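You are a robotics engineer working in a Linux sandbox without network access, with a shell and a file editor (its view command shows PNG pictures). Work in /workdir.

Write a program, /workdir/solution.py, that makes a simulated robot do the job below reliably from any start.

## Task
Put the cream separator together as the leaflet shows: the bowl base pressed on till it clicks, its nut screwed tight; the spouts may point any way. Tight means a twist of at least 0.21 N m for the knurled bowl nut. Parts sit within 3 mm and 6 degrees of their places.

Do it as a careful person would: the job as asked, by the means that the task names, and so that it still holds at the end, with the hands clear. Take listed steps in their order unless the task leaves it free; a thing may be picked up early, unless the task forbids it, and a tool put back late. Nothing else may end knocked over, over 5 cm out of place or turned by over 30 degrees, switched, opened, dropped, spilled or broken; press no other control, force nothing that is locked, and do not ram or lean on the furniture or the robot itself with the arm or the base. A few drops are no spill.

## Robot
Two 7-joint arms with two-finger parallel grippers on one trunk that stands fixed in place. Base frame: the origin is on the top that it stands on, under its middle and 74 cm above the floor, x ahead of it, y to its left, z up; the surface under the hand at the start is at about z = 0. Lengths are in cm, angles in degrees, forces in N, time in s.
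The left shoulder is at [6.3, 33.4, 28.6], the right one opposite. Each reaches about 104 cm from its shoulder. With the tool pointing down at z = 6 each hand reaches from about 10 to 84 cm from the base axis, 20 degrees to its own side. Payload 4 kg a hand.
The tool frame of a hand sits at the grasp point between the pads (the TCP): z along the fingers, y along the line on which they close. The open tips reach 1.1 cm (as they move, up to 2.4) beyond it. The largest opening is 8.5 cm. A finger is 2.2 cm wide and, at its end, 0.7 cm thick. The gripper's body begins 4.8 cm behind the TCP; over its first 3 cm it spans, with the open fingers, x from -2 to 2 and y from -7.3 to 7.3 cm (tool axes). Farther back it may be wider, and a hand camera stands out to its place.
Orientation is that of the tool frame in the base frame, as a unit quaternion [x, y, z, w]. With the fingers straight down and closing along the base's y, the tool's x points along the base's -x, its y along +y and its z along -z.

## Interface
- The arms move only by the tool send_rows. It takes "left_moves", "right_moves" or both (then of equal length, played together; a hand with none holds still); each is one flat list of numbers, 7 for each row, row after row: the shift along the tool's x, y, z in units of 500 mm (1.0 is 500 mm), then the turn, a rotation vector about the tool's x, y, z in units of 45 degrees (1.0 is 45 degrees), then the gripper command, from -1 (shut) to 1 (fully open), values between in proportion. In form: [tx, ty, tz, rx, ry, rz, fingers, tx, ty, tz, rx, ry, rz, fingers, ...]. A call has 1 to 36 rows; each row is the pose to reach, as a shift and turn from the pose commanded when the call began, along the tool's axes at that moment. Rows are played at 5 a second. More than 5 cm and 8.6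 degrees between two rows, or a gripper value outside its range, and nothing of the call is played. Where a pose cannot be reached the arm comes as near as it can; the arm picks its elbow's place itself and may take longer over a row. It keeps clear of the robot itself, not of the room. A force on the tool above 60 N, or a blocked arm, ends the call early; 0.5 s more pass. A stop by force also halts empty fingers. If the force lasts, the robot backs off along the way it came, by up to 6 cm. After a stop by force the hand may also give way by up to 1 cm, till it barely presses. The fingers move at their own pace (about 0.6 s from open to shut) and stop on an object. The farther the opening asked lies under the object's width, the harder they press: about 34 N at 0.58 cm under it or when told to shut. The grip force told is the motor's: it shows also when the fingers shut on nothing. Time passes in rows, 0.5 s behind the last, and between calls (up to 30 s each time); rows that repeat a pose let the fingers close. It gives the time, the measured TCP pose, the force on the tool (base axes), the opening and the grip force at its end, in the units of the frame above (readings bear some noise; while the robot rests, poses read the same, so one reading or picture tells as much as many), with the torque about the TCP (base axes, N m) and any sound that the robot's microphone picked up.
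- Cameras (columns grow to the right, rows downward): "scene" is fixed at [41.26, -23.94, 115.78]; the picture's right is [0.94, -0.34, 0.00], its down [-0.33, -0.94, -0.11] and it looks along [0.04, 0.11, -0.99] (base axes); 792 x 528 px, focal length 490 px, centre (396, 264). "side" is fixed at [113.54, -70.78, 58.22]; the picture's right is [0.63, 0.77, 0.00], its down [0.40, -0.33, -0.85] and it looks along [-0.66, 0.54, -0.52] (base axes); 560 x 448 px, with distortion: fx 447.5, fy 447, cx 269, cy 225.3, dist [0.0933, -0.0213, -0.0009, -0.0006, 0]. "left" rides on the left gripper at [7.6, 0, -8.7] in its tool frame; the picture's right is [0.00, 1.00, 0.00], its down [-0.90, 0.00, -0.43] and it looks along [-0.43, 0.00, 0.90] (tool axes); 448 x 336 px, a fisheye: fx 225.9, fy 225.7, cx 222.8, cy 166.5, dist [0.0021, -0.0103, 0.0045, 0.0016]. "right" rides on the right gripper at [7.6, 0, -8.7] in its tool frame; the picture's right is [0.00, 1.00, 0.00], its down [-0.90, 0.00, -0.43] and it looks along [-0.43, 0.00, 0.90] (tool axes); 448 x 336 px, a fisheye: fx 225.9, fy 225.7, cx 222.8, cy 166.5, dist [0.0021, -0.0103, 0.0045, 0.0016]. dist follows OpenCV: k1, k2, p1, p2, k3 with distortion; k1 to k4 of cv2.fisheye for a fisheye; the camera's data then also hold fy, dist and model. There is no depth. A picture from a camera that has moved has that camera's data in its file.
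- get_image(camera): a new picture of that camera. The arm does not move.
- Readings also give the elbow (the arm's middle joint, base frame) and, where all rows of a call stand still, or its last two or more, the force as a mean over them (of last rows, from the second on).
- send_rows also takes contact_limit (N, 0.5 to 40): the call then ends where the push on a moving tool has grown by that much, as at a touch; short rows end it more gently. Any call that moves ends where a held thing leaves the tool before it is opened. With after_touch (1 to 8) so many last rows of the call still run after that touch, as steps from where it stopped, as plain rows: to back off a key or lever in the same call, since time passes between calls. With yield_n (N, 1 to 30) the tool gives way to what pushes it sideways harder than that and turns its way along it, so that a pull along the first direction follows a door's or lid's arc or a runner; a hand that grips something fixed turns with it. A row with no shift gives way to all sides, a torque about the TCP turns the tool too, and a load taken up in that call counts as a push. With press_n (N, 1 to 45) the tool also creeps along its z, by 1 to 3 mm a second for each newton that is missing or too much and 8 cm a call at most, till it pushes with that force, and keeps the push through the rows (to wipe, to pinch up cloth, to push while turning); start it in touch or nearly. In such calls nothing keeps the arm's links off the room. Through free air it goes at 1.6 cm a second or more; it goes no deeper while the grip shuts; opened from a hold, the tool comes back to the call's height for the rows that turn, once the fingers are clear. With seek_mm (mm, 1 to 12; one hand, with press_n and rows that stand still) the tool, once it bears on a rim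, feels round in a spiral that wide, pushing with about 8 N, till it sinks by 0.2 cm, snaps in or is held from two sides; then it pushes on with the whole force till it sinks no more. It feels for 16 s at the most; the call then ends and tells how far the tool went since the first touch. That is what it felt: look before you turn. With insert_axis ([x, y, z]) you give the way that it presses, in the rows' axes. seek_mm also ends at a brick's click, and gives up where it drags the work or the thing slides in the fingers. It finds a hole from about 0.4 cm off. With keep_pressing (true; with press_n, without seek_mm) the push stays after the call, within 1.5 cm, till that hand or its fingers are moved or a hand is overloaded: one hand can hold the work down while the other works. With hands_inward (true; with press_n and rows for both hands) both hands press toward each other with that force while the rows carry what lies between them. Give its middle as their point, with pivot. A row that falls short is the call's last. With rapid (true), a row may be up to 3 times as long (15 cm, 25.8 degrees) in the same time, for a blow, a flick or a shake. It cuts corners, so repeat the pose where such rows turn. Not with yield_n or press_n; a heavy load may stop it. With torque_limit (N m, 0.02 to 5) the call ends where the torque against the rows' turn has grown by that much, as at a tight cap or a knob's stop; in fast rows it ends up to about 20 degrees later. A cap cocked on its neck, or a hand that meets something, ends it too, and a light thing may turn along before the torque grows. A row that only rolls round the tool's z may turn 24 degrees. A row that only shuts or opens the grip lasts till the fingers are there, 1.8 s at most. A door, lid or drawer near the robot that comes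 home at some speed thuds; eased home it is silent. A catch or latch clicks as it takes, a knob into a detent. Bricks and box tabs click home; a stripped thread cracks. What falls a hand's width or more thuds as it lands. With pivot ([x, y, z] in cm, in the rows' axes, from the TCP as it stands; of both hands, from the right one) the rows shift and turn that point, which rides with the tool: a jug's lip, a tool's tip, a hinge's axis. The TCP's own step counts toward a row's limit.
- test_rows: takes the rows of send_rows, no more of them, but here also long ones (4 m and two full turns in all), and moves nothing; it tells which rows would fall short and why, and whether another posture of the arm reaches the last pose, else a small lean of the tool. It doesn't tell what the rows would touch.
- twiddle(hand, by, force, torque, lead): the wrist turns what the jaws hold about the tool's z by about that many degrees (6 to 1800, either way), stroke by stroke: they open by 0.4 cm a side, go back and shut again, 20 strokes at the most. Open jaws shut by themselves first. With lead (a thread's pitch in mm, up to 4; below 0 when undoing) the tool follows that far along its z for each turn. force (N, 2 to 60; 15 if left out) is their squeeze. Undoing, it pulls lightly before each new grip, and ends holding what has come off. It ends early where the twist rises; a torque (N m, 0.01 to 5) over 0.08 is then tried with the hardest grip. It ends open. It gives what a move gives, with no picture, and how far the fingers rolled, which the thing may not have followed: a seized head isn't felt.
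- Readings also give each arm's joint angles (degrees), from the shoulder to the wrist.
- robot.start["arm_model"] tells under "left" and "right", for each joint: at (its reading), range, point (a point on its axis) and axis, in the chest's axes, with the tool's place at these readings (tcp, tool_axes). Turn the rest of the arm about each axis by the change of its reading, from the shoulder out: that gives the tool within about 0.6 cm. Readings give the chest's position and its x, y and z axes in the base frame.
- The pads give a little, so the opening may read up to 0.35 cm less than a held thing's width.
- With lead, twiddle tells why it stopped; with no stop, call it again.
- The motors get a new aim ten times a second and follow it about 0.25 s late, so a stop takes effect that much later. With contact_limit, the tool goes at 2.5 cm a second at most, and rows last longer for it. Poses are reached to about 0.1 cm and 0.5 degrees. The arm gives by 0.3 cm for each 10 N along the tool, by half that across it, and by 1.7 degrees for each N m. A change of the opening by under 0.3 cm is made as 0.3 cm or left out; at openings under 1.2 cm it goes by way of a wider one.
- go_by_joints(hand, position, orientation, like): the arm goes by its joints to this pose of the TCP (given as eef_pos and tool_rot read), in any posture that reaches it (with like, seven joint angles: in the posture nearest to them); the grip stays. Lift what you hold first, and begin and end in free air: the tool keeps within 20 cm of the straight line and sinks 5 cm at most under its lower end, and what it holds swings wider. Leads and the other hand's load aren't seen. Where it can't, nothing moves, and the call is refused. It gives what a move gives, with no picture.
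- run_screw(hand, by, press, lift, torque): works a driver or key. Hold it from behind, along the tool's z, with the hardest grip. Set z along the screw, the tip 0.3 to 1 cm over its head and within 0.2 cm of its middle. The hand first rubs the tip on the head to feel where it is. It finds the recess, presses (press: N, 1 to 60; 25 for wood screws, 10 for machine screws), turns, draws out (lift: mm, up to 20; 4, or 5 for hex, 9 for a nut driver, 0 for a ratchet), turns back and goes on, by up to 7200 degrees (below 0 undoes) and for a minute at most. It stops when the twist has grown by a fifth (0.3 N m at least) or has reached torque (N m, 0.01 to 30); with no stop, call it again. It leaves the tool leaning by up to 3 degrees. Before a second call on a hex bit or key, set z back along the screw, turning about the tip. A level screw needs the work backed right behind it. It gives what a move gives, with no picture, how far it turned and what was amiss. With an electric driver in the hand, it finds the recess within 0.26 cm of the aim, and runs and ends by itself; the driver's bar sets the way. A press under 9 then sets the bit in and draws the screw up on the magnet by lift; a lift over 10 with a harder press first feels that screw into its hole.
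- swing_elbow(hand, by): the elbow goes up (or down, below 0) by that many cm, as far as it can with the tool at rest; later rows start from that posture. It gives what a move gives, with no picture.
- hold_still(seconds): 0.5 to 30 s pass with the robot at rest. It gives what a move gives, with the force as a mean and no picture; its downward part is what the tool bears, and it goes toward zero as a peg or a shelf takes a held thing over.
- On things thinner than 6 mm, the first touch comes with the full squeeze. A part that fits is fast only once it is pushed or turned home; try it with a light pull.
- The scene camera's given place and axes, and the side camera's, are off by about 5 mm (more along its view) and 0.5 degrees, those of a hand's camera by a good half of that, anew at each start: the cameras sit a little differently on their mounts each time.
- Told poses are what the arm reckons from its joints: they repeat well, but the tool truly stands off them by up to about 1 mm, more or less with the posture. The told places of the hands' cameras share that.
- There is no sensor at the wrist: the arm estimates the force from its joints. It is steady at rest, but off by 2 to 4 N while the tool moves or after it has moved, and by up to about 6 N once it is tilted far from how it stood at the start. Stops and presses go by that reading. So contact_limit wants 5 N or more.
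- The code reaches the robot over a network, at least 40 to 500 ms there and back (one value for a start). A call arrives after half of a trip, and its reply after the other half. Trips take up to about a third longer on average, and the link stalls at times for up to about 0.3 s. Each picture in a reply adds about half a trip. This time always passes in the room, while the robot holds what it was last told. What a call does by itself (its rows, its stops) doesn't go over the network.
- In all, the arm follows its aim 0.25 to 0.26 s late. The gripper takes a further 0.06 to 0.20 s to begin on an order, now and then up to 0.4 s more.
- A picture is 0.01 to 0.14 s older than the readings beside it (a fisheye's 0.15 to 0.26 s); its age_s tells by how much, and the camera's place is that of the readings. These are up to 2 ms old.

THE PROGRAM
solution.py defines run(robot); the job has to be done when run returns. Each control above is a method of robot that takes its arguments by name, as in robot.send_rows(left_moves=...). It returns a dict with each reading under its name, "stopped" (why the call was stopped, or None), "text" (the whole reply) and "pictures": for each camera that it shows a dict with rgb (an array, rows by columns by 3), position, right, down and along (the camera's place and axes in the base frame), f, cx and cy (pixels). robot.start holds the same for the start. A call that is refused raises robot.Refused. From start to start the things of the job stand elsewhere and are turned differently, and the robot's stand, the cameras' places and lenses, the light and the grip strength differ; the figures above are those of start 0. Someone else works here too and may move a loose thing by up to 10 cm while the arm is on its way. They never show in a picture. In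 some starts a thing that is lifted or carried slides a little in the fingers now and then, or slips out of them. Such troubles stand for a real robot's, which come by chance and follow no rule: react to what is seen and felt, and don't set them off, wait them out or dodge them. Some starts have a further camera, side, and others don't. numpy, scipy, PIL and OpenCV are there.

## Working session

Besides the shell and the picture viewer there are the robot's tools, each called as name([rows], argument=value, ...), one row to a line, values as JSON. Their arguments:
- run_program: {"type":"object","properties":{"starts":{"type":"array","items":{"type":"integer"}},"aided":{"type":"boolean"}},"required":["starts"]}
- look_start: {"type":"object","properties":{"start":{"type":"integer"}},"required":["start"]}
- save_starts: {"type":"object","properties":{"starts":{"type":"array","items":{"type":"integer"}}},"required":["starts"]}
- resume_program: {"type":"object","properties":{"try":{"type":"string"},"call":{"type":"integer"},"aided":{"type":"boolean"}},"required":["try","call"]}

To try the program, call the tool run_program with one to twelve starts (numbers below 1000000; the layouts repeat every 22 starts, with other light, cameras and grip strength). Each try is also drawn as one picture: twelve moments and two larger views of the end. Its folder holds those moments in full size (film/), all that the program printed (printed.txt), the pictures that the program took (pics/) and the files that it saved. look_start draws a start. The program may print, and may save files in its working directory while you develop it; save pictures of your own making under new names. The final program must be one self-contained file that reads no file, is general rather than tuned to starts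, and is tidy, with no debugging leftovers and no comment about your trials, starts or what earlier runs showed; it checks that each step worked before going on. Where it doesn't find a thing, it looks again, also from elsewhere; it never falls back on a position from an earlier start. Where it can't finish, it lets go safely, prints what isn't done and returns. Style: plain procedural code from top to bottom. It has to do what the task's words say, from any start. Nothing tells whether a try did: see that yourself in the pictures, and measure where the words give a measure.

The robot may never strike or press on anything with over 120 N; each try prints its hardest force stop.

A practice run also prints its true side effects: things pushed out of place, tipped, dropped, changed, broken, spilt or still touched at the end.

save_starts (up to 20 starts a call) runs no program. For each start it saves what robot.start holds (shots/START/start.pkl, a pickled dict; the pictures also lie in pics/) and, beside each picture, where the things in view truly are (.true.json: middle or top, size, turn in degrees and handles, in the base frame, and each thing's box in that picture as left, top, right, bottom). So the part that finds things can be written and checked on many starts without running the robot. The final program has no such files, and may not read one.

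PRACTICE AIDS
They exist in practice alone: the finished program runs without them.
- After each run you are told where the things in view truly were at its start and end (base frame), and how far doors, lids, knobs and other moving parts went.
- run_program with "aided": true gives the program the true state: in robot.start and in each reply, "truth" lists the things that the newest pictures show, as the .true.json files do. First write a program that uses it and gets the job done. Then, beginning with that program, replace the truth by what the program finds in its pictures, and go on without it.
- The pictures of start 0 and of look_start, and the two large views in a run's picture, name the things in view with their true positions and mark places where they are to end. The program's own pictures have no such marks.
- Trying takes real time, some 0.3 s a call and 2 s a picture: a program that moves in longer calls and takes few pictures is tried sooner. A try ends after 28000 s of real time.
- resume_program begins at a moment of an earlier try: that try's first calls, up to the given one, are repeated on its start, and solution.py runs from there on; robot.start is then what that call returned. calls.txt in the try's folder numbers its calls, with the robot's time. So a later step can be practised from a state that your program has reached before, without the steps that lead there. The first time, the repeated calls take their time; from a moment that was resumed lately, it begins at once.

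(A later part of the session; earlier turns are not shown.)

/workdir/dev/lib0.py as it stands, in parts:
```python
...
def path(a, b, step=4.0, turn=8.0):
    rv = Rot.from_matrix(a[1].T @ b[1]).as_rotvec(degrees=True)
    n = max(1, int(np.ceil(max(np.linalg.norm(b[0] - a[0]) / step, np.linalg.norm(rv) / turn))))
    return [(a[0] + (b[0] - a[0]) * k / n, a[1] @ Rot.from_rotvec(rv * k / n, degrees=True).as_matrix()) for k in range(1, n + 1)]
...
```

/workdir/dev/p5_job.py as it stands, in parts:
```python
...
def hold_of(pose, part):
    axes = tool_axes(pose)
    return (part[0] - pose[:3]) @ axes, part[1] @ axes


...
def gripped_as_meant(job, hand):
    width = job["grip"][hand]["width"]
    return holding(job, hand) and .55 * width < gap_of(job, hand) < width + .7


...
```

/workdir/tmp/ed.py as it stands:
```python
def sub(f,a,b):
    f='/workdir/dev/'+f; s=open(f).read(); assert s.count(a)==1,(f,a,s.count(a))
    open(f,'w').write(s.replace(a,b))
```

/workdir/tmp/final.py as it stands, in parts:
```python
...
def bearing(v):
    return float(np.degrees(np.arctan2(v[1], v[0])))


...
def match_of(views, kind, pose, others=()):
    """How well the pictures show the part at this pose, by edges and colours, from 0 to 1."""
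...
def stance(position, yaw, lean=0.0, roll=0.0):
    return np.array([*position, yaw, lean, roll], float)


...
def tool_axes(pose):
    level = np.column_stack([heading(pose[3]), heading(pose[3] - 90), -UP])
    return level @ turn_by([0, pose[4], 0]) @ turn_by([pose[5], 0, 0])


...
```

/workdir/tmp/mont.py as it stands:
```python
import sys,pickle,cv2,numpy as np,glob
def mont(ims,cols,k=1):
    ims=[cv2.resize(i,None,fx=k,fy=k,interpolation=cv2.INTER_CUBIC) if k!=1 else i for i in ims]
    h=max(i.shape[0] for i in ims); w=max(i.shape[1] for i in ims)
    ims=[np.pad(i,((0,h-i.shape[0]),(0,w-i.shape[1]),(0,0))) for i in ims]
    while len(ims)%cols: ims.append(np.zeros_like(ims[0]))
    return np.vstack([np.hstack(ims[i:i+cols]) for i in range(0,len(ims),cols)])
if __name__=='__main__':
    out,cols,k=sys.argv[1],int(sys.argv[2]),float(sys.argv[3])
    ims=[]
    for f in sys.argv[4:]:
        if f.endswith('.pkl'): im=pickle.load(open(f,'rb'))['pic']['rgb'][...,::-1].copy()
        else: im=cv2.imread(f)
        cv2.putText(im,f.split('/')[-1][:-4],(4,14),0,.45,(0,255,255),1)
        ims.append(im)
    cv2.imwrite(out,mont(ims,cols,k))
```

```bash
cd /workdir && cat dev/p4_finding.py
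```

```text
# ------------------------------------------------------------------ finding things

def around(point, radius):
    x, y = round(float(point[0])), round(float(point[1]))
    return x - radius, x + radius, y - radius, y + radius


def housing_of(job):
    return job["stack"][0]["pose"][0]


def park(job, hand):
    """Take the hand up and out to its own side, where it is in nobody's way."""
    side = 1 if hand == "left" else -1
    home = stance(shoulder_of(job, hand) * (1, 1, 0) + 46 * heading(32 * side) + 39 * UP, 32 * side)
    for _ in range(3):
        start = job["aim"][hand]
        if np.linalg.norm(start - home) < 3:
            break
        lifted = [at_height(start, max(start[2], z)) for z in (stack_top(job) + 4, 36)]
        move(job, hand, *(within_reach(job, hand, pose) for pose in lifted), home)


def unwind(job, hand):
    """Put the arm into its plain posture, elbow up, if it has wound itself far from that."""
    side = 1 if hand == "right" else -1
    joints = job["reading"][hand + "_joint angles"]
    if abs(joints[2]) < 90 and abs(joints[0] - side * outward(job, hand, job["aim"][hand])) < 90:
        return
    park(job, hand)
    pose = job["aim"][hand]
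    offset, full = wrist_offset(job, hand, pose)
    bend = 2 * np.degrees(np.arccos(min(np.linalg.norm(offset) / (full + 1.5), 1)))
    pitch = angle_between(unit(offset), UP) - bend / 2
    like = [side * bearing(offset), pitch, 0, bend, 0, 180 - pitch - bend, side * (pose[3] - bearing(offset))]
    command(job, job["robot"].go_by_joints, hand=hand, like=[float(angle) for angle in like],
            position=pose[:3].tolist(), orientation=Rotation.from_matrix(tool_axes(pose)).as_quat().tolist())
    job["aim"][hand] = measured(job, hand)


def take_turn(job, hand):
    """Let this hand work, with the other out of the way."""
    park(job, other_hand(hand))
    job["hand"] = hand
    unwind(job, hand)


def look_from(job, hand, pose):
    """A picture from this stance, or from above it where something is in the way."""
    job["opening"][hand] = FULL_OPENING
    pose = at_height(pose, max(pose[2], clear_height(hand_points(FULL_OPENING), pose, known_solids(job)) + .5))
    travel(job, hand, tilted_to_reach(job, hand, pose))
    return take_view(job, hand)


def look_over(job, point, height, hands):
    """Pictures of a place from three sides, by the hand that reaches it best."""
    above = point * (1, 1, 0) + height * UP
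    hand = max(hands, key=lambda hand: (min(reach_margin(job, hand, stance(above, outward(job, hand, above))), 8)
                                        + 3 * (hand == job["hand"])))
    take_turn(job, hand)
    yaw = outward(job, hand, above)
    return [look_from(job, hand, stance(above - 3 * heading(yaw) + 8 * heading(yaw + turn), yaw))
            for turn in (180, 60, -60)]


def find_housing(views):
    found = [result for view in views for result in find_standing(view, "housing", WHOLE_TABLE, 0)]
    pose, match = max(found, key=lambda result: result[1], default=(None, 0))
    return pose[0] if match > .5 else None


def seen_edges(view, kind, pose):
    points, tangents = visible_edges(view, kind, pose)
    frame = frame_of(pose[1])
    pixels, normals = pixels_and_normals(view, pose[0] + points @ frame.T, tangents @ frame.T)
    offsets, weights = nearest_edges(view, pixels, normals, 1.5)
    return points, pixels + offsets[:, None] * normals, normals, weights


def calibrate(job, hand):
    """Learn how the hand's camera sits and where the spindle is, from views round the housing."""
    take_turn(job, hand)
    views, edges, housing = [], [], housing_of(job)
    for turn, z, back in ((0, 25, 5), (-90, 17, 5), (-100, 13, 0), (0, 12, 0), (100, 13, 0), (90, 17, 5)):
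        yaw = outward(job, hand, housing) + turn
        view = look_from(job, hand, stance(housing + z * UP - back * heading(yaw), yaw))
        for rough, _ in find_standing(view, "housing", around(housing, 14), 0, count=1):
            pose, match = search_pose([view], "housing", rough, [(.4, .2)] * 2 + [(.9, .3)] + [(0, 1)] * 3,
                                      (1, 1, 1, 2, 2, 0), pivot=6)
            if match > .5:
                views.append(view)
                edges.append(seen_edges(view, "housing", pose))
                housing = rough[0] if len(views) == 1 else housing
    if len(views) < 4:
        return

    def misfit(x):
        errors = [x[:6] / .35]
        for view, (points, pixels, normals, weights) in zip(views, edges):
            remount(view, x[:6])
            errors.append(((project(view, points + (*x[6:], 0)) - pixels) * normals).sum(1) * weights)
        return np.concatenate(errors)

    best = least_squares(misfit, np.r_[np.zeros(6), housing[:2]], loss="cauchy", f_scale=.6).x
    job["mount"][hand], job["centre"][hand] = best[:6], np.r_[best[6:], 0]
    job["stack"][0]["pose"] = job["centre"][hand], UP
    log('calibrated', hand, len(views), best)


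def find_pipe(views, thing):
    """Note which way a spout's pipe points, unless that is known and the pictures hide it."""
    kind, pose = thing["kind"], thing["pose"]
    if kind not in PIPES:
        return
    height, mix = PIPES[kind]
    ways, votes = circle(1, 0, 120)[:, None] @ frame_of(pose[1]).T, 0
    spine = pose[0] + np.arange(7, 11.6, .75)[:, None] * ways + height * pose[1]
    for view in views:
        tint = (np.dstack([view["chroma"], view["light"]]) @ mix).astype(np.float32)
        across = 1.6 * unit(np.cross(ways, view["eye"] - spine))
        middle, *sides = (sample(tint, project(view, spine + side * across)) for side in (0, -1, 1))
        seen = in_sight(view, spine.reshape(-1, 3), [(kind, pose)]).reshape(middle.shape)
        votes = votes + (np.clip((middle - np.max(sides, 0)) / .25, -.15, 1) * seen).mean(1)
    votes = ndimage.gaussian_filter1d(votes, 1, mode="wrap")
    log('pipe', kind, len(views), bearing(ways[np.argmax(votes), 0]), votes.max(), thing.get('pipe'))
    if votes.max() > .3 or "pipe" not in thing:
        thing["pipe"] = bearing(ways[np.argmax(votes), 0])


def shown(view, kind, pose, others=()):
    """Whether enough of the part would be in this picture to judge it."""
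    radius, height = SHAPES[kind]["rings"][0]
    spots = pose[0] + circle(radius + .1, height + .1, 16) @ frame_of(pose[1]).T
    return in_sight(view, spots, others).mean() > .7


def overlap(kind, pose, things):
    """Whether a part standing here would take the room of one of these things."""
    return pose[0][2] < 5 and any(
        apart(pose[0], thing["pose"][0]) < .8 * (size_of(kind)[0] + size_of(thing["kind"])[0]) for thing in things)


def survey(job, views):
    """List the loose parts that the views agree on, the likeliest first."""
    stack, guesses, area = solids_of(job["stack"][0]), [], around(housing_of(job), 60)
    for view in views:
        if "found" not in view:
            view["found"] = {kind: find_standing(view, kind, area, RACK_HEIGHT.get(kind, 0),
                                                 count=ORDER.count(kind) + 3) for kind in PARTS}
            view["maps"].clear()
    for kind in PARTS:
        places = []
        for view in views:
            for pose, match in view["found"][kind]:
                if match > .4 and all(apart(pose[0], other[0]) > 1.2 for other in places):
                    places.append(pose)
        for pose in places:
            fits = [(view, fit_pose([view], kind, pose, LEVEL)) for view in views if shown(view, kind, pose, stack)]
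            best = sorted(match_of([view], kind, fit, stack) for view, fit in fits)[-3:]
            guesses.append({"kind": kind, "pose": pose, "match": sum(best) / (len(best) + .3)})
    racked = [guess["pose"][0] for guess in guesses if guess["kind"] == "disc" and guess["match"] > .5]
    for guess in guesses:
        if guess["kind"] == "disc" and all(abs(apart(guess["pose"][0], foot) - PEG_SPACING) > .7 for foot in racked):
            guess["match"] *= .7
    found = []
    for guess in sorted(guesses, key=lambda guess: -guess["match"] - .012 * size_of(guess["kind"])[0]):
        kind = guess["kind"]
        wanted = sum(other["kind"] == kind for other in found) < ORDER.count(kind)
        if wanted and guess["match"] > .42 and not overlap(kind, guess["pose"], found + job["stack"]):
            find_pipe(views, guess)
            found.append(guess)
    job["loose"] = found
    job["pegs"] = [("peg", (thing["pose"][0] * (1, 1, 0), UP)) for thing in found if thing["kind"] == "disc"]
    log('survey', len(found), [(t['kind'], t['pose'][0][:2].round(1).tolist(), round(t['match'], 2)) for t in found])


def table_ends(job):
    """The middles of the two groups of parts, on either side of the housing."""
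    offsets = [(thing["pose"][0] - housing_of(job)) * (1, 1, 0) for thing in job["loose"]]
    way = np.linalg.svd(offsets + [(0, 30, 0)])[2][0]
    groups = [[24 * side] + [offset for offset in offsets if offset @ side > 0] for side in (way, -way)]
    return [housing_of(job) + np.mean(group, 0) for group in groups]


def get_bearings(job):
    """Find the housing and the parts, and calibrate the hands' cameras. Tells if that worked."""
    views = [view_from(job, camera, picture) for camera, picture in job["reading"]["pictures"].items()]
    for hand in HANDS:
        park(job, hand)
    views.insert(0, take_view(job, "scene"))
    housing = find_housing(views)
    for y in (0, -25, 25):
        if housing is None:
            housing = find_housing(look_over(job, np.array([42.0, y, 0]), 34, HANDS))
    if housing is None:
        return False
    job["stack"].append({"kind": "housing", "pose": (housing, UP)})
    survey(job, views)
    for hand in HANDS * 2:
        if hand not in job["centre"]:
            calibrate(job, hand)
    if not job["centre"]:
        return False
    views = views[:1]
    job["ends"] = table_ends(job)
    for point in job["ends"]:
        views = look_over(job, point, 32, job["centre"]) + views
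    survey(job, views)
    if len(job["loose"]) < len(ORDER):
        survey(job, look_over(job, housing, 32, job["centre"]) + views)
    return True


def spot(job, view, thing, radius):
    """Look for a standing part within radius of where it was, and note where it is."""
    kind, foot = thing["kind"], thing["pose"][0]
    others = [other for other in job["loose"] + job["stack"][:1] if other is not thing]
    found = [search_pose([view], kind, thing["pose"], [(.8, .2)] * 2 + [(0, 1)] * 4, LEVEL)]
    if found[0][1] < .68:
        nearby = find_standing(view, kind, around(foot, radius + 9), foot[2], .2, 8)
        found += [(pose, match - .05) for pose, match in nearby]
    log('spot', kind, foot, [(p[0], round(m, 2)) for p, m in found[:3]])
    found = [(pose, match) for pose, match in found
             if match > .5 and apart(pose[0], foot) < radius and not overlap(kind, pose, others)]
    if found:
        thing["pose"] = max(found, key=lambda result: result[1])[0]
        find_pipe([view], thing)
    return bool(found)


def check_neighbours(job, view, thing):
    """Follow any other part in this picture that has been moved."""
    for other in job["loose"]:
        kind, pose = other["kind"], other["pose"]
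        if other is not thing and not other.get("fallen") and apart(pose[0], view["eye"]) < 25:
            hiding = [solid for solid in known_solids(job, other) if solid[0] != "disc"]
            if shown(view, kind, pose, hiding) and match_of([view], kind, fit_pose([view], kind, pose, LEVEL)) < .4:
                spot(job, view, other, 11)


def on_spindle(job, kind, pose):
    upright = angle_between(pose[1], UP) < (3 if is_wide(kind) else 6)
    return upright and apart(pose[0], housing_of(job)) < .45 and pose[0][2] > 5


def settled(job, kind, pose):
    """The pose, set square if the part stands on the spindle, the table, the board or the rack, else None."""
    if on_spindle(job, kind, pose):
        return housing_of(job) + pose[0][2] * UP, UP
    levels = [0, BOARD_HEIGHT, RACK_HEIGHT.get(kind, 0)]
    level = min(levels, key=lambda level: abs(level - pose[0][2]))
    if angle_between(pose[1], UP) < 4 and abs(level - pose[0][2]) < .35:
        return np.r_[pose[0][:2], level], UP
    return None


def can_rest(job, thing, pose):
    """Whether the part could lie so: not inside another, and on the table or borne round its middle."""
    kind = thing["kind"]
    points = surface_points(kind, pose)
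    gaps = clearances(points, known_solids(job, thing) + job["pegs"])
    if on_spindle(job, kind, pose):
        return gaps.min() > -.7 and pose[0][2] < max(stack_top(job), PARTS[kind]["seat"]) + .5
    if gaps.min() < -.5 or np.mean(gaps < 0) > .15 or points[:, 2].min() < -.7:
        return False
    contacts = (points[gaps < .7] - points.mean(0)) @ circle(1, 0, 8).T
    return points[:, 2].min() < RACK_HEIGHT["disc"] + .5 or contacts.max(0, initial=-9).min() > -.5


def likeliest_pose(job, views, thing, area):
    """Where in the area these views show the part best, in whatever way it lies, and the match."""
    kind, known = thing["kind"], known_solids(job, thing)

    def neighbours(place):
        return [(other, pose) for other, pose in known if apart(pose[0], place) < 9 + size_of(other)[0]]

    def judged(pose):
        twin = any(other == kind and np.linalg.norm(pose[0] - foot) < .3 + (foot[2] < 5) for other, (foot, _) in known)
        if twin or not can_rest(job, thing, pose):
            return pose, 0.0
        match = match_of(views, kind, pose, neighbours(pose[0]))
        match *= .8 ** sum(np.linalg.norm(pose[0] - foot) < 2 for foot in thing.get("not at", ()))
        grey = SHAPES[kind]["paint"][0][2] == "steel"
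        return pose, match * (stands_out(views, kind, pose, known) ** .5 if grey else 1)

    others = [other for other in job["loose"] + job["stack"][:1] if other is not thing]
    results = [(thing["pose"], 0.0)]
    for level in {0, RACK_HEIGHT.get(kind, 0)}:
        for view in views:
            for pose, match in find_standing(view, kind, area, level, count=6):
                if match > .45 and not overlap(kind, pose, others):
                    for _ in range(2):
                        pose = fit_pose(views, kind, pose, ANY_WAY, others=neighbours(pose[0]))
                    results.append(judged(pose))
    places = list(coloured_places(views, kind, area, max(9, stack_top(job) + 3), known, 7))
    if apart(thing["pose"][0], housing_of(job)) < 8:
        heights = np.arange(stack_top(job), PARTS[kind]["seat"] - 2, -2.5) + size_of(kind)[1] * .45
        places[2:2] = [housing_of(job) + height * UP for height in heights]
    for place in places:
        if max(match for _, match in results) < .68:
            results.append(judged(find_fallen(views, kind, place, neighbours(place))[0]))
    log('likeliest', kind, [(p[0], p[1], round(m, 2)) for p, m in sorted(results, key=lambda r: -r[1])[:3]])
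    return max(results, key=lambda result: result[1])


def find_again(job, thing):
    """Look for a part that isn't where it was: round that place, then over the whole table."""
    kind = thing["kind"]
    places = [(thing["pose"][0], 20, 20), (housing_of(job), 32, 30)] + [(end, 32, 30) for end in job["ends"]]
    for point, height, radius in places:
        views = look_over(job, point, height, job["centre"])
        pose, match = likeliest_pose(job, views, thing, around(point, radius))
        if match > .42 and (height > 20 or apart(pose[0], point) > 7):
            views = look_over(job, pose[0], 20, job["centre"])
            pose, match = likeliest_pose(job, views, thing, around(pose[0], 8))
        if match > .47:
            if kind == "nut" and pose[1][2] < 0:
                pose = pose[0] + size_of(kind)[1] * pose[1], -pose[1]
            standing = settled(job, kind, pose)
            thing.update(pose=standing or pose, fallen=standing is None, views=views)
            find_pipe(views, thing)
            return True
    return False
```

```bash
cd /workdir && cat dev/p5_job.py
```

```text
# ------------------------------------------------------------------ taking parts
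# A hold is a part's pose in the tool's frame.

def hold_of(pose, part):
    axes = tool_axes(pose)
    return (part[0] - pose[:3]) @ axes, part[1] @ axes


def part_at(pose, hold):
    axes = tool_axes(pose)
    return pose[:3] + axes @ hold[0], axes @ hold[1]


def stance_for(hold, foot, yaw):
    """The stance that stands the held part upright with its foot here."""
    x, y, z = -hold[1]
    pose = stance(foot, yaw, -np.degrees(np.arctan2(x, np.hypot(y, z))), np.degrees(np.arctan2(y, z)))
    pose[:3] -= tool_axes(pose) @ hold[0]
    return pose


def backed(pose, by):
    return pose - np.r_[tool_axes(pose)[:, 2] * by, 0, 0, 0]


def grasp_stance(grip, part, yaw, lean, side):
    """Where the hand takes a part, closing across its axis; side tells which wall of a wide one."""
    foot, axis = part
    _, across, along = axis @ tool_axes(stance(foot, yaw, lean))
    roll = -np.degrees(np.arctan(across / np.copysign(max(abs(along), .01), along)))
    pose = stance(foot + grip["grip"] * axis, yaw, lean, roll)
    axes = tool_axes(pose)
    depth = max(grip["depth"] - 1.1 * abs(np.sin(np.radians(lean))), min(grip["depth"], .45))
    pose[:3] += axes[:, 2] * (depth - fingertip(grip["width"])) - axes[:, 1] * side * grip.get("wall", 0)
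    return pose


def opening_for(grip):
    return min(grip["width"] + (1.2 if grip["width"] > 5 else 1.6), FULL_OPENING)


def holding(job, hand):
    return job["opening"][hand] == 0 and gap_of(job, hand) > .2


def gripped_as_meant(job, hand):
    width = job["grip"][hand]["width"]
    return holding(job, hand) and .55 * width < gap_of(job, hand) < width + .7


def placing_reach(job, hand, hold, turn):
    """The reach to spare when this hand brings the held part over the separator, turned so far."""
    above = job["centre"][hand] + (stack_top(job) + 1.5) * UP
    return reach_margin(job, hand, stance_for(hold, above, outward(job, hand, above) + turn))


def grasp_reach(job, hand, grasp):
    return min(reach_margin(job, hand, pose) for pose in (grasp, backed(grasp, 8), raised(grasp, 8)))


def room_for(grasp, opening, solids):
    """How much room the open hand has at this grasp, or None if its way there is barred."""
    axes = tool_axes(grasp)
    cloud = grasp[:3] + hand_points(opening) @ axes.T
    way_in = [z * UP - 8 * axes[:, 2] for z in range(0, 17, 4)] + [-4 * axes[:, 2]]
    rooms = [clearances(cloud + shift, solids).min() for shift in (0, 2.5 * UP, *way_in)]
    return None if min(rooms[2:]) < .5 else min(*rooms, 1.5)


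def rate_grasp(job, thing, solids, hand, yaw, lean, side):
    """A plan to take the part this way, with a score, or None if that won't do."""
    kind, part = thing["kind"], thing["pose"]
    slant = angle_between(part[1], -tool_axes(grasp_stance(PARTS[kind], part, yaw, lean, side))[:, 2])
    passing = slant > 85 and kind in PASSING_GRIPS and len(job["centre"]) == 2
    grip = PASSING_GRIPS[kind] if passing else PARTS[kind]
    grasp = grasp_stance(grip, part, yaw, lean, side)
    if abs(grasp[5]) > 20 or (slant > (6 if kind == "nut" else 36) and not passing):
        return None
    reach = grasp_reach(job, hand, grasp)
    if not passing:
        hold = hold_of(grasp, part)
        reach = min(reach, max(placing_reach(job, hand, hold, turn) for turn in (0, 70, -70)))
    room = room_for(grasp, opening_for(grip), solids) if reach >= 0 else None
    if room is None:
        return None
    awkward = max(np.hypot(lean, 1.5 * grasp[5]), .5 * (180 - slant) * (slant > 125) if passing else slant)
    score = (3 * room + .3 * min(reach, 3) - .12 * awkward + .5 * (hand == job["hand"])
             - abs(yaw - outward(job, hand, grasp)) / 120)
    return dict(score=score, hand=hand, grip=grip, passing=passing, way=(yaw, lean, side))


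def plan_grasp(job, thing):
    """The best way to take this part, or None."""
    foot, axis = thing["pose"]
    solids = [solid for solid in obstacles(job, thing) + solids_of(thing)[1:] if apart(solid[1][0], foot) < 40]
    slanted, plans = abs(axis[2]) < .99, []
    for hand in job["centre"]:
        ahead = outward(job, hand, foot)
        turns = ((bearing(axis) - ahead) * slanted + np.arange(0, 360, 15) + 180) % 360 - 180
        for lean in (0, 8, -8, 14, -14, 20, -20, 26, -26, 32, -32):
            rated = [rate_grasp(job, thing, solids, hand, ahead + turn, lean, side)
                     for turn in turns if abs(turn) < (125 if slanted else 91)
                     for side in ((1, -1) if "wall" in PARTS[thing["kind"]] else (0,))]
            plans += [plan for plan in rated if plan]
            if any(plan and plan["score"] > 4.5 for plan in rated):
                break
    return max(plans, key=lambda plan: plan["score"], default=None)


def stance_over(thing, plan, height):
    """The planned grasp, drawn back till the TCP is this far over the part."""
    grasp = grasp_stance(plan["grip"], thing["pose"], *plan["way"])
    top = surface_points(thing["kind"], thing["pose"])[:, 2].max()
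    return backed(grasp, (top + height - grasp[2]) / -tool_axes(grasp)[2, 2])


def line_up(job, thing):
    """Bring a hand just over the part, following it if it is moved. Gives the plan, or None."""
    kind = thing["kind"]
    for height in (7, 3.2, 3.2, 3.2, 3.2):
        plan = plan_grasp(job, thing)
        if plan is None:
            return None
        hand, before = plan["hand"], thing["pose"][0]
        log('plan', kind, hand, np.array(plan['way']), 'passing' * plan['passing'], round(plan['score'], 1))
        take_turn(job, hand)
        job["opening"][hand] = opening_for(plan["grip"])
        travel(job, hand, stance_over(thing, plan, height))
        view = take_view(job, hand)
        if thing.get("fallen"):
            others = [solid for solid in known_solids(job, thing) if apart(solid[1][0], before) < 14]
            thing["pose"] = fit_pose([view] + thing["views"], kind, thing["pose"], ANY_WAY, others=others)
            log('fallen', thing['pose'], match_of([view], kind, thing["pose"], others))
            there = match_of([view], kind, thing["pose"], others) > .35
        else:
            there = spot(job, view, thing, 11)
        if not there:
            thing.setdefault("not at", []).append(before)
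            return None
        check_neighbours(job, view, thing)
        if height < 4 and apart(before, thing["pose"][0]) < .8:
            return plan
    return None


def let_go(job, hand):
    """Open the fingers a little and draw them back out of the way."""
    grip = job["grip"][hand]
    set_opening(job, hand, 1.3 if "wall" in grip else opening_for(grip))
    move(job, hand, raised(job["aim"][hand], 3), step=1.5)


def pick_up(job, thing):
    """Shut a hand on the part. Gives the plan and the hold, or None."""
    kind, plan = thing["kind"], line_up(job, thing)
    if plan is None:
        return None
    hand, grip = plan["hand"], plan["grip"]
    grasp, over = grasp_stance(grip, thing["pose"], *plan["way"]), stance_over(thing, plan, 3.2)
    job["grip"][hand] = grip
    if not all(feel_to(job, hand, pose, step) for pose, step in ((over, .5), (backed(grasp, 1.3), .5), (grasp, .2))):
        log('touched', job["aim"][hand] - grasp)
        if np.linalg.norm((job["aim"][hand] - grasp)[:3]) > grip["depth"]:
            move(job, hand, backed(job["aim"][hand], 4), step=1.5)
            return None
        # The tips rest on what the part lies on, and they reach farther as they shut.
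        move(job, hand, backed(job["aim"][hand], fingertip(grip["width"]) - fingertip(opening_for(grip)) + .05))
    set_opening(job, hand, 0)
    view, now = take_view(job, hand), measured(job, hand)
    if thing.get("fallen"):
        pose = fit_pose([view], kind, thing["pose"], (.4, .6, .2, 4, 4, 0), tool_axes(now), grip["grip"])
    else:
        pose = fit_pose([view], kind, thing["pose"], LEVEL)
    log('gripped', kind, thing['pose'][0], pose[0], pose[1], round(match_of([view], kind, pose), 2), 'gap', gap_of(job, hand))
    if gripped_as_meant(job, hand) and match_of([view], kind, pose) > .3:
        thing["pose"], thing["back"] = pose, now
        return plan, hold_of(now, pose)
    if gap_of(job, hand) < .15:
        thing.setdefault("not at", []).append(thing["pose"][0])
    let_go(job, hand)
    return None


def check_hold(job, hand, kind, hold):
    """Look how the part lies in the fingers now: it may have slid down or tipped. Gives the hold."""
    view, now, grip = take_view(job, hand), measured(job, hand), job["grip"][hand]
    axes, expected, pivot = tool_axes(now), part_at(now, hold), grip["grip"]
    slack, slant, rolls = slide_of(kind, grip), min(abs(hold[1][0]), .5), grip["width"] > 5 or "wall" in grip
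    freedom, below = (.03 + slant / 2, .2, 1, 1.5 if rolls else .5, 1, 0), stack_solids(job)
    pose = fit_pose([view], kind, expected, freedom, axes, pivot, below)
    match = match_of([view], kind, pose, below)
    log('steady', kind, (pose[0] - expected[0]) @ axes, 'match %.2f' % match)
    spans = [(slack * slant, .12), (0, 1), (slack / 2 + .2, .15), (12 * rolls, 3), (18, 3), (0, 1)]
    searches = [(.8, slack / 2, spans)]
    if grip["width"] > 5:
        # A cone that has slid off its rim sits lower in the fingers, aside and askew.
        searches.append((.62, 1, [(slant, .25), (.8, .2), (1.2, .2), (28, 4), (16, 4), (0, 1)]))
    for doubtful, deeper, spans in searches:
        if match < doubtful:
            middle = expected[0] + deeper * axes[:, 2], expected[1]
            other, other_match = search_pose([view], kind, middle, spans, freedom, axes, pivot, below)
            if other_match > match + .07:
                pose, match = other, other_match
    shift = (pose[0] + pivot * pose[1] - expected[0] - pivot * expected[1]) @ axes
    log('hold', kind, hold, 'shift', shift, 'turn %.1f' % angle_between(pose[1], expected[1]), 'match %.2f' % match)
    if match < .5 or ((np.abs(shift) < (.25, .2, .3)).all() and angle_between(pose[1], expected[1]) < 3):
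        return hold
    return hold_of(now, pose)


def slide_of(kind, grip):
    """How far the part can slide down in the fingers before it leaves them."""
    return float(np.clip(size_of(kind)[1] - grip["grip"] + grip["depth"], 1, 3.6)) if grip["width"] < 5 else 1.2


def way_out(job, hand, kind, hold):
    """Stances that lift the held part a little and take it from under whatever juts out over it."""
    lifted = raised(job["aim"][hand], 2.5)
    cloud = lifted[:3] + np.vstack([surface_points(kind, hold), hand_points(gap_of(job, hand))]) @ tool_axes(lifted).T
    column = np.vstack([cloud + z * UP for z in range(2, 26, 2)])
    away = heading(bearing(lifted[:3] - housing_of(job))) * (apart(lifted, housing_of(job)) > 7)
    free = (far for far in range(10) if clearances(column + far * away, stack_solids(job)).min() > .6)
    return lifted, lifted + (*(next(free, 0) * away), 0, 0, 0)


def carry(job, hand, thing, hold, target):
    """Lift the held part and bring it to the target. Tells if it got there."""
    start, kind = job["aim"][hand], thing["kind"]
    load = surface_points(kind, hold, 1.5)
    if kind in PIPES:
        sweep = np.vstack([circle(radius, PIPES[kind][0] - 1.3, 40) for radius in (8, 10, 12)])
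        load = np.vstack([load, hold[0] + sweep @ frame_of(hold[1]).T])
    load = [load, load + (0, 0, min(slide_of(kind, job["grip"][hand]), 2))]
    for _ in range(3):
        stopped = (move(job, hand, *way_out(job, hand, kind, hold), step=1)
                   or travel(job, hand, target, load, thing))
        if not stopped or not holding(job, hand):
            break
    if "pipe" in thing:
        thing["pipe"] += job["aim"][hand][3] - start[3]
    thing["pose"] = part_at(measured(job, hand), hold)
    return not stopped and holding(job, hand)


def facing(axis, held, spin, way):
    """Tool axes, the fingers level to the left (way 1) or right, that lay the held axis along axis."""
    axes = tool_axes(stance(MEETING_POINT, 0, spin, 90 * way))
    return axes @ turn_by(unit(np.cross(held, axis @ axes)) * angle_between(held, axis @ axes))


def hand_over(job, giver, thing, hold):
    """Pass the part to the other hand, which takes it from its top. Gives that hand's hold, or None."""
    kind, taker, way = thing["kind"], other_hand(giver), 1 if giver == "right" else -1
    grip, axis = PARTS[kind], np.array([0.0, way, 0.0])
    spin = max((45, -45, 135, -135), key=lambda spin: np.sum(
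        facing(axis, hold[1], spin, way) * [[.3, 0, 1], [0, 0, 0], [.1, 0, -1]]))
    axes = facing(axis, hold[1], spin, way)
    offer = stance_of(MEETING_POINT - axes @ (hold[0] + grip["grip"] * hold[1]), axes, 0)
    if not carry(job, giver, thing, hold, stance(offer[:3] - 8 * axis, offer[3])):
        return None
    unwind(job, taker)
    if move(job, giver, offer, rest=1):
        return None
    hold = check_hold(job, giver, kind, hold)
    thing["pose"] = foot, axis = part_at(measured(job, giver), hold)

    holds = [hold_of(grasp_stance(grip, (foot, UP), 0, lean, 0), (foot, UP)) for lean in (0, 8, -8, 14, 20, 26)]
    taken = max(holds, key=lambda held: min(placing_reach(job, taker, held, 0), 2))
    axes = facing(axis, taken[1], -45 if spin in (45, -135) else 45, -way)
    grasp = stance_of(foot - axes @ taken[0], axes, 0)
    log('hand over', spin, offer, grasp, taken)
    job["hand"], job["grip"][taker], job["opening"][taker] = taker, grip, opening_for(grip)
    if not move(job, taker, backed(grasp, 14), backed(grasp, 5)) and feel_to(job, taker, grasp):
        set_opening(job, taker, 0)
    leaving = giver if gripped_as_meant(job, taker) else taker
    set_opening(job, leaving, opening_for(job["grip"][leaving]))
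    move(job, leaving, backed(job["aim"][leaving], 3), step=1)
    move(job, leaving, backed(job["aim"][leaving], 9))
    park(job, leaving)
    job["hand"] = hand = other_hand(leaving)
    hold = hold_of(measured(job, hand), thing["pose"])
    move(job, hand, stance(job["aim"][hand][:3], job["aim"][hand][3]))
    if hand == giver or not holding(job, hand):
        return None
    place = thing["back"][:3] * (1, 1, 0)
    thing["back"] = stance_for(hold, place, outward(job, hand, place))
    return check_hold(job, hand, kind, hold)


# ------------------------------------------------------------------ fitting parts

def seat_of(job, kind):
    return PARTS[kind]["seat"] + DISC_PITCH * sum(thing["kind"] == kind == "disc" for thing in job["stack"])


def plan_placing(job, hand, thing, hold):
    """The hand's bearing at the separator: outward, unless the reach or a pipe wants another."""
    centre = job["centre"][hand]
    ahead = outward(job, hand, centre)
    later = [other for other in job["loose"] if other is not thing]

    def score(turn):
        room = 12
        if "pipe" in thing:
            end = centre + 12 * heading(thing["pipe"] + ahead + turn - job["aim"][hand][3])
            room = min([apart(end, other["pose"][0]) - size_of(other["kind"])[0] for other in later] + [room])
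        return room + 5 * min(placing_reach(job, hand, hold, turn), 1) - abs(turn) / 40

    return ahead + max(range(-120, 121, 10), key=score)


def push_down(job, hand, force, rows, **options):
    down = -UP @ tool_axes(job["aim"][hand])
    return move(job, hand, rest=rows, press_n=force, insert_axis=down.tolist(), **options)


def set_down(job, hand, kind, hold, yaw):
    """Lower the held part onto its seat, feeling for the way in if it catches. Tells if it is down."""
    seat, entry = seat_of(job, kind), PARTS[kind]["entry"]
    # A disc is let go on the distributor's tube, while the fingers and the palm still have room.
    rest = {"base": seat + .2, "disc": max(seat + .85, 11.3), "nut": entry}.get(kind, seat)
    lowest = rest if kind == "disc" else rest - 1
    for attempt in range(3):
        hold = check_hold(job, hand, kind, hold)
        foot = part_at(measured(job, hand), hold)[0][2]
        if attempt and foot < rest + .4:
            return True
        level = stack_top(job) + .8 if attempt == 0 else foot + .5
        if attempt:
            move(job, hand, raised(job["aim"][hand], .5), step=.5)
        over = stance_for(hold, job["centre"][hand] + level * UP, yaw)
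        feel_to(job, hand, over)
        offset = over[2] - level
        for seeking in (False, True) if attempt else (False,):
            if seeking:
                push_down(job, hand, 8, 10, seek_mm=4)
            for z, step in ((entry + .3, .5), (entry - .8, .15), (rest + .8, .5), (lowest, .15)):
                z = offset + max(z, lowest)
                if z < job["aim"][hand][2] and not lower(job, hand, z, step):
                    break
            foot = part_at(measured(job, hand), hold)[0][2]
            log('down', kind, attempt, seeking, part_at(measured(job, hand), hold), 'rest', rest)
            if foot < rest + .4 or not holding(job, hand):
                return True
    return False


def press_home(job, hand):
    """Press the base on till it clicks."""
    for force in (30, 38, 45):
        if not job["clicked"]:
            push_down(job, hand, force, 15)
    return job["clicked"]


def twiddle(job, hand, by, torque):
    lead = 10 * THREAD_PITCH * (1 if by > 0 else -1)
    stopped = command(job, job["robot"].twiddle, hand=hand, by=by, force=15, torque=torque, lead=lead)
    job["aim"][hand], job["opening"][hand] = measured(job, hand), gap_of(job, hand)
    return stopped


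def tighten(job, hand, hold):
    """Screw the nut down. Tells if it ran down the thread and is tight; if it binds, undo it."""
    start, rolled = job["aim"][hand], 0
    thread = part_at(start, hold)[0][2] - PARTS["nut"]["seat"]
    for _ in range(6):
        stopped = twiddle(job, hand, 1800, NUT_TORQUE)
        rolled += job["reading"].get("fingers rolled", 0)
        sunk = min(rolled / 360 * THREAD_PITCH, thread)
        if stopped:
            break
        move(job, hand, raised(start, -sunk))
    log('tighten', stopped, rolled, thread, sunk, start[2] - job["aim"][hand][2])
    if not stopped or "torque" not in stopped:
        return False
    if thread - sunk > .6:
        twiddle(job, hand, -min(rolled + 90, 800), 2 * NUT_TORQUE)
    return thread - sunk <= .6


def on_seat(job, kind, pose):
    """Whether the part at this pose is at its place on the separator."""
    play = .25 if is_wide(kind) else .35
    return on_spindle(job, kind, pose) and -play < pose[0][2] - seat_of(job, kind) < play + .2 * (kind == "disc")


def seated(job, views, kind):
    """Whether these pictures show the part at its place on the separator."""
    seat = job["centre"][job["hand"]] + seat_of(job, kind) * UP
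    tilt = 6 if is_wide(kind) else 0
    spans = [(0, 1), (0, 1), (1.5, .15), (tilt, 2), (tilt, 2), (0, 1)]
    others = [solid for solid in stack_solids(job) if solid[0] != kind or kind == "disc"]
    pose, match = search_pose(views, kind, (seat, UP), spans, (.1, .1, 1, 1.5, 1.5, 0), others=others)
    log('seated', kind, len(views), pose[0] - seat, 'tilt %.1f' % angle_between(pose[1], UP), 'match %.2f' % match)
    return match > .45 and on_seat(job, kind, pose)


def put_back(job, hand, thing, hold):
    """Set the held part down where it was taken from and let go."""
    if carry(job, hand, thing, hold, raised(thing["back"], 4)):
        lower(job, hand, thing["back"][2] - 1, step=.3)
    let_go(job, hand)


def put_on(job, thing, hold):
    """Carry the held part to the separator and fit it. Tells if it is in its place."""
    hand, kind = job["hand"], thing["kind"]
    centre, yaw = job["centre"][hand], plan_placing(job, hand, thing, hold)
    hover = stance_for(hold, centre + (stack_top(job) + 1 + slide_of(kind, job["grip"][hand])) * UP, yaw)
    job["clicked"] = False
    low = thing["pose"][0][2] < PARTS[kind]["entry"] + .3
    started = kind in FASTENED and low and on_spindle(job, kind, thing["pose"])
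    down = started or (carry(job, hand, thing, hold, hover) and set_down(job, hand, kind, hold, yaw))
    if holding(job, hand) and not down:
        put_back(job, hand, thing, hold)
    if apart(thing["pose"][0], centre) > 6:
        return False
    fast = kind not in FASTENED
    if not fast and holding(job, hand):
        fast = press_home(job, hand) if kind == "base" else tighten(job, hand, hold)
    let_go(job, hand)
    thing["pose"] = centre + seat_of(job, kind) * UP, UP
    top = max(stack_top(job), thing["pose"][0][2] + size_of(kind)[1])
    move(job, hand, at_height(job["aim"][hand], max(top + 3.5, job["aim"][hand][2])), step=2, rest=1)
    return fast and (seated(job, [take_view(job, hand)], kind)
                     or seated(job, look_over(job, centre, top + 8, [hand]), kind))


def try_fitting(job, thing):
    """Take the part, turn it over if need be, and put it on. Tells if it is in its place."""
    taken = pick_up(job, thing)
    if taken is None:
        return False
    plan, hold = taken
    passed = hand_over(job, plan["hand"], thing, hold) if plan["passing"] else hold
    if passed is None and holding(job, plan["hand"]):
        put_back(job, plan["hand"], thing, hold)
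    return passed is not None and put_on(job, thing, passed)


def fit_part(job, kind):
    """Put the next part of this kind in its place, trying again after a mishap. Tells if it is done."""
    mine = [thing for thing in job["loose"] if thing["kind"] == kind]
    if not mine:
        job["loose"].append({"kind": kind, "pose": (housing_of(job), UP)})
    thing = min(mine, key=lambda thing: apart(thing["pose"][0], housing_of(job)), default=job["loose"][-1])
    for attempt in range(8):
        log('== fit', kind, attempt)
        if (attempt or not mine) and not find_again(job, thing):
            break
        if (kind not in FASTENED and on_seat(job, kind, thing["pose"])) or try_fitting(job, thing):
            job["loose"] = [other for other in job["loose"] if other is not thing]
            job["stack"].append(thing)
            return True
    return False


def run(robot):
    job = dict(robot=robot, reading=robot.start, arms=robot.start["arm_model"], aim={}, hand="right",
               opening={hand: FULL_OPENING for hand in HANDS}, grip={}, clicked=False,
               balance={}, mount={}, centre={}, stack=[], loose=[], pegs=[], ends=[])
    job["aim"] = {hand: measured(job, hand) for hand in HANDS}
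    left = list(ORDER)
    if get_bearings(job):
        while left and fit_part(job, left[0]):
            left.pop(0)
    if not left:
        views = look_over(job, housing_of(job), stack_top(job) + 6, [job["hand"]])
        left = [kind for kind in ORDER[-2:] if not seated(job, views, kind)]
    for hand in (job["hand"], other_hand(job["hand"])):
        park(job, hand)
    print("Not done, still to be fitted: " + ", ".join(left) if left else "The separator is put together.")
```

```bash
cd /workdir && cp -r dev old/dev_ctx8 && cat tmp/ed.py && cat > tmp/e34.py <<'EOF'
import sys; sys.path.insert(0,'tmp')
from ed import sub
sub('p5_job.py', '''    foot, axis = part
    _, across, along = axis @ tool_axes(stance(foot, yaw, lean))
''', '''    foot, axis = part
    if is_lying(axis):
        yaw += (bearing(axis) - yaw + 90) % 180 - 90
    _, across, along = axis @ tool_axes(stance(foot, yaw, lean))
''')
sub('p5_job.py', '''def grasp_stance(grip, part, yaw, lean, side):
''', '''def is_lying(axis):
    return abs(axis[2]) < .5


def grasp_stance(grip, part, yaw, lean, side):
''')
sub('p5_job.py', '''    slanted, plans = abs(axis[2]) < .99, []
''', '''    slanted, spacing, plans = abs(axis[2]) < .99, 180 if is_lying(axis) else 15, []
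''')
sub('p5_job.py', '''np.arange(0, 360, 15) + 180) % 360 - 180''', '''np.arange(0, 360, spacing) + 180) % 360 - 180''')
sub('p5_job.py', '''    if gripped_as_meant(job, hand) and match_of([view], kind, pose) > .3:
        thing["pose"], thing["back"] = pose, now
        return plan, hold_of(now, pose)
''', '''    seen = match_of([view], kind, pose) > .3
    # The fingers may hide most of a part that has fallen over.
    if gripped_as_meant(job, hand) and (seen or thing.get("fallen")):
        thing["pose"], thing["back"] = pose if seen else thing["pose"], now
        return plan, hold_of(now, thing["pose"])
''')
EOF
python3 tmp/e34.py; cat tmp/t22.py; cat dev/e6.py dev/plan.py dev/instr.py
```

```text
def sub(f,a,b):
    f='/workdir/dev/'+f; s=open(f).read(); assert s.count(a)==1,(f,a,s.count(a))
    open(f,'w').write(s.replace(a,b))
exec(open('/workdir/dev/devlib.py').read())
L=[]
def log(*a): L.append(' '.join(map(str,a)))
import re
stats={}
for r in sorted(x for p in sys.argv[1:] for x in glob.glob('/workdir/runs/'+p+'*')):
    lines=open(r+'/log.txt').read().split('\n'); n=0
    for l in lines:
        if l.startswith('  #'): n=int(l.split()[0][1:])
        m=re.match(r'seated (.*) 1 \[',l)
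        if m and is_wide(m.group(1)):
            kind=m.group(1); f=glob.glob(r+'/v%03d_*'%(n+1))[0]; v=load(f); d=v['d']
            job=dict(stack=d['stack'],centre=d['centre'],hand=f.split('_')[-2])
            ok=seated(job,[v],kind); nums=[float(x) for x in re.findall(r'-?\d+\.\d*',L[-1])]
            t=true_entry(d,kind,np.zeros(3))
            if t and t['tilt']<=1 and t['centre'][2]>9: stats.setdefault(kind,[]).append(nums)
            if t and t['centre'][2]>9 and (not ok or t['tilt']>1): print(f[14:],L[-1],ok,'TRUE',t['centre'],t['tilt'])
for k,v in stats.items():
    v=np.array(v); print(k,len(v),'median',np.median(v,0),'max',np.abs(v).max(0),'min match',v[:,-1].min())

# forced drops (development only)
import os
START = int(os.getcwd().split('start')[-1]) if 'start' in os.getcwd() else 0
exec(open('/workdir/dev/plan.py').read())
PLAN = PLANS.get(START, {})
RNG = np.random.default_rng(START + PLAN.get('seed', 0))
class Dropper:
    def __init__(self, robot): self.__dict__['r'] = robot
    def __getattr__(self, name): return getattr(self.r, name)
    def send_rows(self, **k):
        key = next(n for n in k if n.endswith('_moves'))
        if DEV.get('armed') and len(k[key]) > 7 * 5:
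            rows = np.array(k[key]).reshape(-1, 7); width = DEV.pop('armed')
            at = min(int(RNG.integers(*PLAN.get('rows', (1, 9)))), len(rows) - 3)
            rows = rows[:at + 3]; rows[at:, 6] = min(2 * (width + .9) / 8.5 - 1, 1)
            self.r.send_rows(**{key: rows.ravel().tolist()})
            r = self.r.send_rows(**{key: [0, 0, 0, 0, 0, 0, -1] * 4}); DEV['n'] += 1
            r['stopped'] = 'the held thing left the tool'
            log('FORCED DROP', DEV['tag'], 'row', at)
            return r
        return self.r.send_rows(**k)
_carry = carry
def carry(job, hand, thing, hold, target):
    if thing['kind'] in PLAN.get('drop', ()) and not thing.get('dropped'):
        thing['dropped'] = True; DEV['armed'] = job['grip'][hand]['width']
    return _carry(job, hand, thing, hold, target)
_fit2 = fit_part
def fit_part(job, kind):
    if PLAN.get('stop') == kind: return False
    if kind in PLAN.get('skip', ()): return True
    before = list(job['loose'])
    ok = _fit2(job, kind)
    if not ok and kind in PLAN.get('drop', ()):
        log('LOST', kind); job['loose'] = [t for t in job['loose'] if not t.get('dropped')]
        return kind in ('disc', 'float', 'tap plug')
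    return ok
_run2 = run
def run(robot): _run2(Dropper(robot))
BOWL = ['base','distributor','disc','necked disc','hood','nut']
UPPER = ['skim spout','cream spout','float chamber','float','tank','tap plug']
PLANS = {130+i: dict(skip=BOWL, drop=UPPER[k:], rows=r) for i, (k, r) in
         enumerate([(0,(1,12)),(0,(1,12)),(0,(4,12)),(1,(1,12)),(1,(4,12)),(2,(1,12)),(2,(4,12)),(3,(1,12)),(3,(4,12)),(4,(4,12))])}


import pickle, time, copy
np.set_printoptions(suppress=True, precision=2, linewidth=400)
LOG = open("log.txt", "a")
def log(*a): print(*a, file=LOG, flush=True)
DEV = dict(n=0, tag='cal')
_command = command
def command(job, control, **k):
    s=_command(job, control, **k)
    if s=='refused':
        log('REFUSED', k); return s
    DEV['n']+=1; r=job['reading']
    h=DEV.get('mover') or job['hand']
    extra=[l for l in r['text'].split('\n') if not l.startswith(('left_','right_','time_s','chest','left joints','right joints','truth'))]
    extra=[e.replace("the force on the tool changed by as much as was asked; the commanded pose now lies on the row's line, as far along as the tool got",'touch') for e in extra]
    log('  #%d t=%.1f %s'%(DEV['n'],r['time_s'],h[0]), measured(job,h),'F',r[h+'_force'],'T',r[h+'_wrist_torque'],'gap',r[h+'_finger_gap'],r[h+'_gripper_force'],'J',np.round(r[h+'_joint angles']).astype(int),extra or '')
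    return s
_move = move
def move(job, hand, *a, **k):
    DEV['mover']=hand
    s=_move(job, hand, *a, **k)
    if s=='fell short': log('  SHORT', hand, a[-1] if a else '')
    return s
def slim(things): return [{k:v for k,v in t.items() if k!='views'} for t in things]
def take_view(job, camera):
    r = job["robot"].get_image(camera=camera); DEV['n']+=1
    v = view_from(job, camera, r["pictures"][camera]); DEV['truth']=r.get('truth')
    pickle.dump(dict(pic=r['pictures'][camera],tool=v['tool'],gap=gap_of(job,camera) if camera in HANDS else None,balance=job['balance'][camera],mount=job['mount'].get(camera,np.zeros(6)),truth=r.get('truth'),stack=slim(job['stack']),loose=slim(job['loose']),centre=job['centre'],pegs=job['pegs']),open('v%03d_%s_%s.pkl'%(DEV['n'],camera,DEV['tag'].replace(' ','')),'wb'))
    if r.get('truth') and camera in HANDS and v['tool'] is not None and job['opening'][camera]<.1:
        t,R=v['tool']
        near=min(r['truth'],key=lambda x:np.linalg.norm(np.array(x['centre'])-t))
        log('   true in tool',near['name'],(np.array(near['centre'])-t)@R,'tilt',near['tilt'],near['centre'])
    return v
_fit_part = fit_part
def fit_part(job, kind):
    DEV['tag']=kind; DEV['job']=job
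    return _fit_part(job, kind)
_run = run
def run(robot):
    try: _run(robot)
    except Exception:
        import traceback; log(traceback.format_exc()); print('CRASH')
    job = DEV.get('job')
    if job:
        DEV['tag']='end'; take_view(job,'scene')
        log('END', [t['kind'] for t in job['stack']][-1], len(job['stack'])-1, 'cpu %.0f' % time.process_time(), 'rss', __import__('resource').getrusage(0).ru_maxrss//1000)
_check_hold = check_hold
def check_hold(job, hand, kind, hold):
    new = _check_hold(job, hand, kind, hold)
    pickle.dump(dict(kind=kind,hold=hold,new=new,grip=job['grip'][hand],view='v%03d_%s_%s.pkl'%(DEV['n'],hand,DEV['tag'].replace(' ',''))),open('h%03d.pkl'%DEV['n'],'wb'))
    return new
```

```bash
cd /workdir && for s in 130 139; do grep -n "seated" runs/023_start$s/log.txt | cut -c1-160 | tail -8; done; cat dev/devlib.py | head -60
```

```text
97:seated skim spout 1 [-0.12  0.01  0.09] tilt 0.2 match 0.85
154:seated cream spout 1 [ 0.   -0.06 -0.05] tilt 0.5 match 0.83
201:seated float chamber 1 [-0.01 -0.    0.04] tilt 0.4 match 0.87
248:seated float 1 [-0.02  0.02 -0.02] tilt 0.5 match 0.82
295:seated tank 1 [-0.05 -0.08  0.13] tilt 1.0 match 0.76
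373:seated tap plug 1 [ 0.   -0.04 -0.15] tilt 0.3 match 0.76
377:seated tank 3 [-0.06  0.02 -0.65] tilt 3.8 match 0.75
378:seated tap plug 3 [-0.01 -0.11 -0.12] tilt 0.5 match 0.74
117:seated float chamber 1 [0.02 0.03 0.05] tilt 0.2 match 0.87
144:seated float 1 [ 0.03 -0.01 -0.  ] tilt 0.4 match 0.79
191:seated tank 1 [-0.04  0.09  0.08] tilt 0.7 match 0.71
296:seated tap plug 1 [-0.01  0.05 -0.4 ] tilt 0.2 match 0.50
300:seated tap plug 3 [ 0.04  0.08 -1.01] tilt 0.5 match 0.51
335:seated tap plug 1 [ 0.13  0.04 -0.3 ] tilt 0.3 match 0.67
339:seated tank 3 [ 0.04  0.04 -0.32] tilt 5.1 match 0.69
340:seated tap plug 3 [0.24 0.06 0.02] tilt 0.4 match 0.75
import sys,pickle,glob,os,time
sys.path.insert(0,'/workdir/tmp')
_src=''.join(open('/workdir/dev/'+f).read() for f in sorted(os.listdir('/workdir/dev')) if f[0]=='p' and f[1].isdigit() and f.endswith('.py'))
exec(compile(_src,'parts','exec'))
from mont import mont
np.set_printoptions(suppress=True, precision=2, linewidth=220)
def load(f,mount=None):
    d=pickle.load(open(f,'rb'))
    v=make_view(d['pic'],d['balance'],d['mount'] if mount is None else mount,d['tool'],d['gap'])
    v['d']=d
    return v
def draw(v,things,k=3,crop=None,others=()):
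    im=cv2.resize(v['d']['pic']['rgb'][...,::-1],None,fx=k,fy=k,interpolation=cv2.INTER_CUBIC)
    cols=[(0,255,0),(255,0,255),(0,255,255),(255,255,0)]
    for n,(kind,pose) in enumerate(things):
        pts,_=visible_edges(v,kind,pose,others)
        if len(pts)==0: continue
        for p in project(v,pose[0]+pts@frame_of(pose[1]).T):
            cv2.circle(im,(int((p[0]+.5)*k*4-2),int((p[1]+.5)*k*4-2)),4,cols[n%4],-1,cv2.LINE_AA,2)
    if crop is not None:
        c=((project(v,crop[0])+.5)*k).astype(int); r=int(crop[1]*k)
        im=np.pad(im,((r,r),(r,r),(0,0)))[max(c[1],0):c[1]+2*r,max(c[0],0):c[0]+2*r]
    return im

NAMES={'distributor':'bowl distributor','disc':'bowl disc','necked disc':'necked disc','hood':'bowl hood','skim spout':'skim milk spout','cream spout':'cream spout','float chamber':'float chamber','float':'milk float','tank':'milk tank','tap plug':'tap plug'}
KINDS={k.replace(' ',''):k for k in PARTS}
def true_entry(d,kind,near):
    ts=[t for t in (d['truth'] or []) if t['name']==NAMES.get(kind)]
    return min(ts,key=lambda t:np.linalg.norm(np.array(t['centre'])-near),default=None)
```

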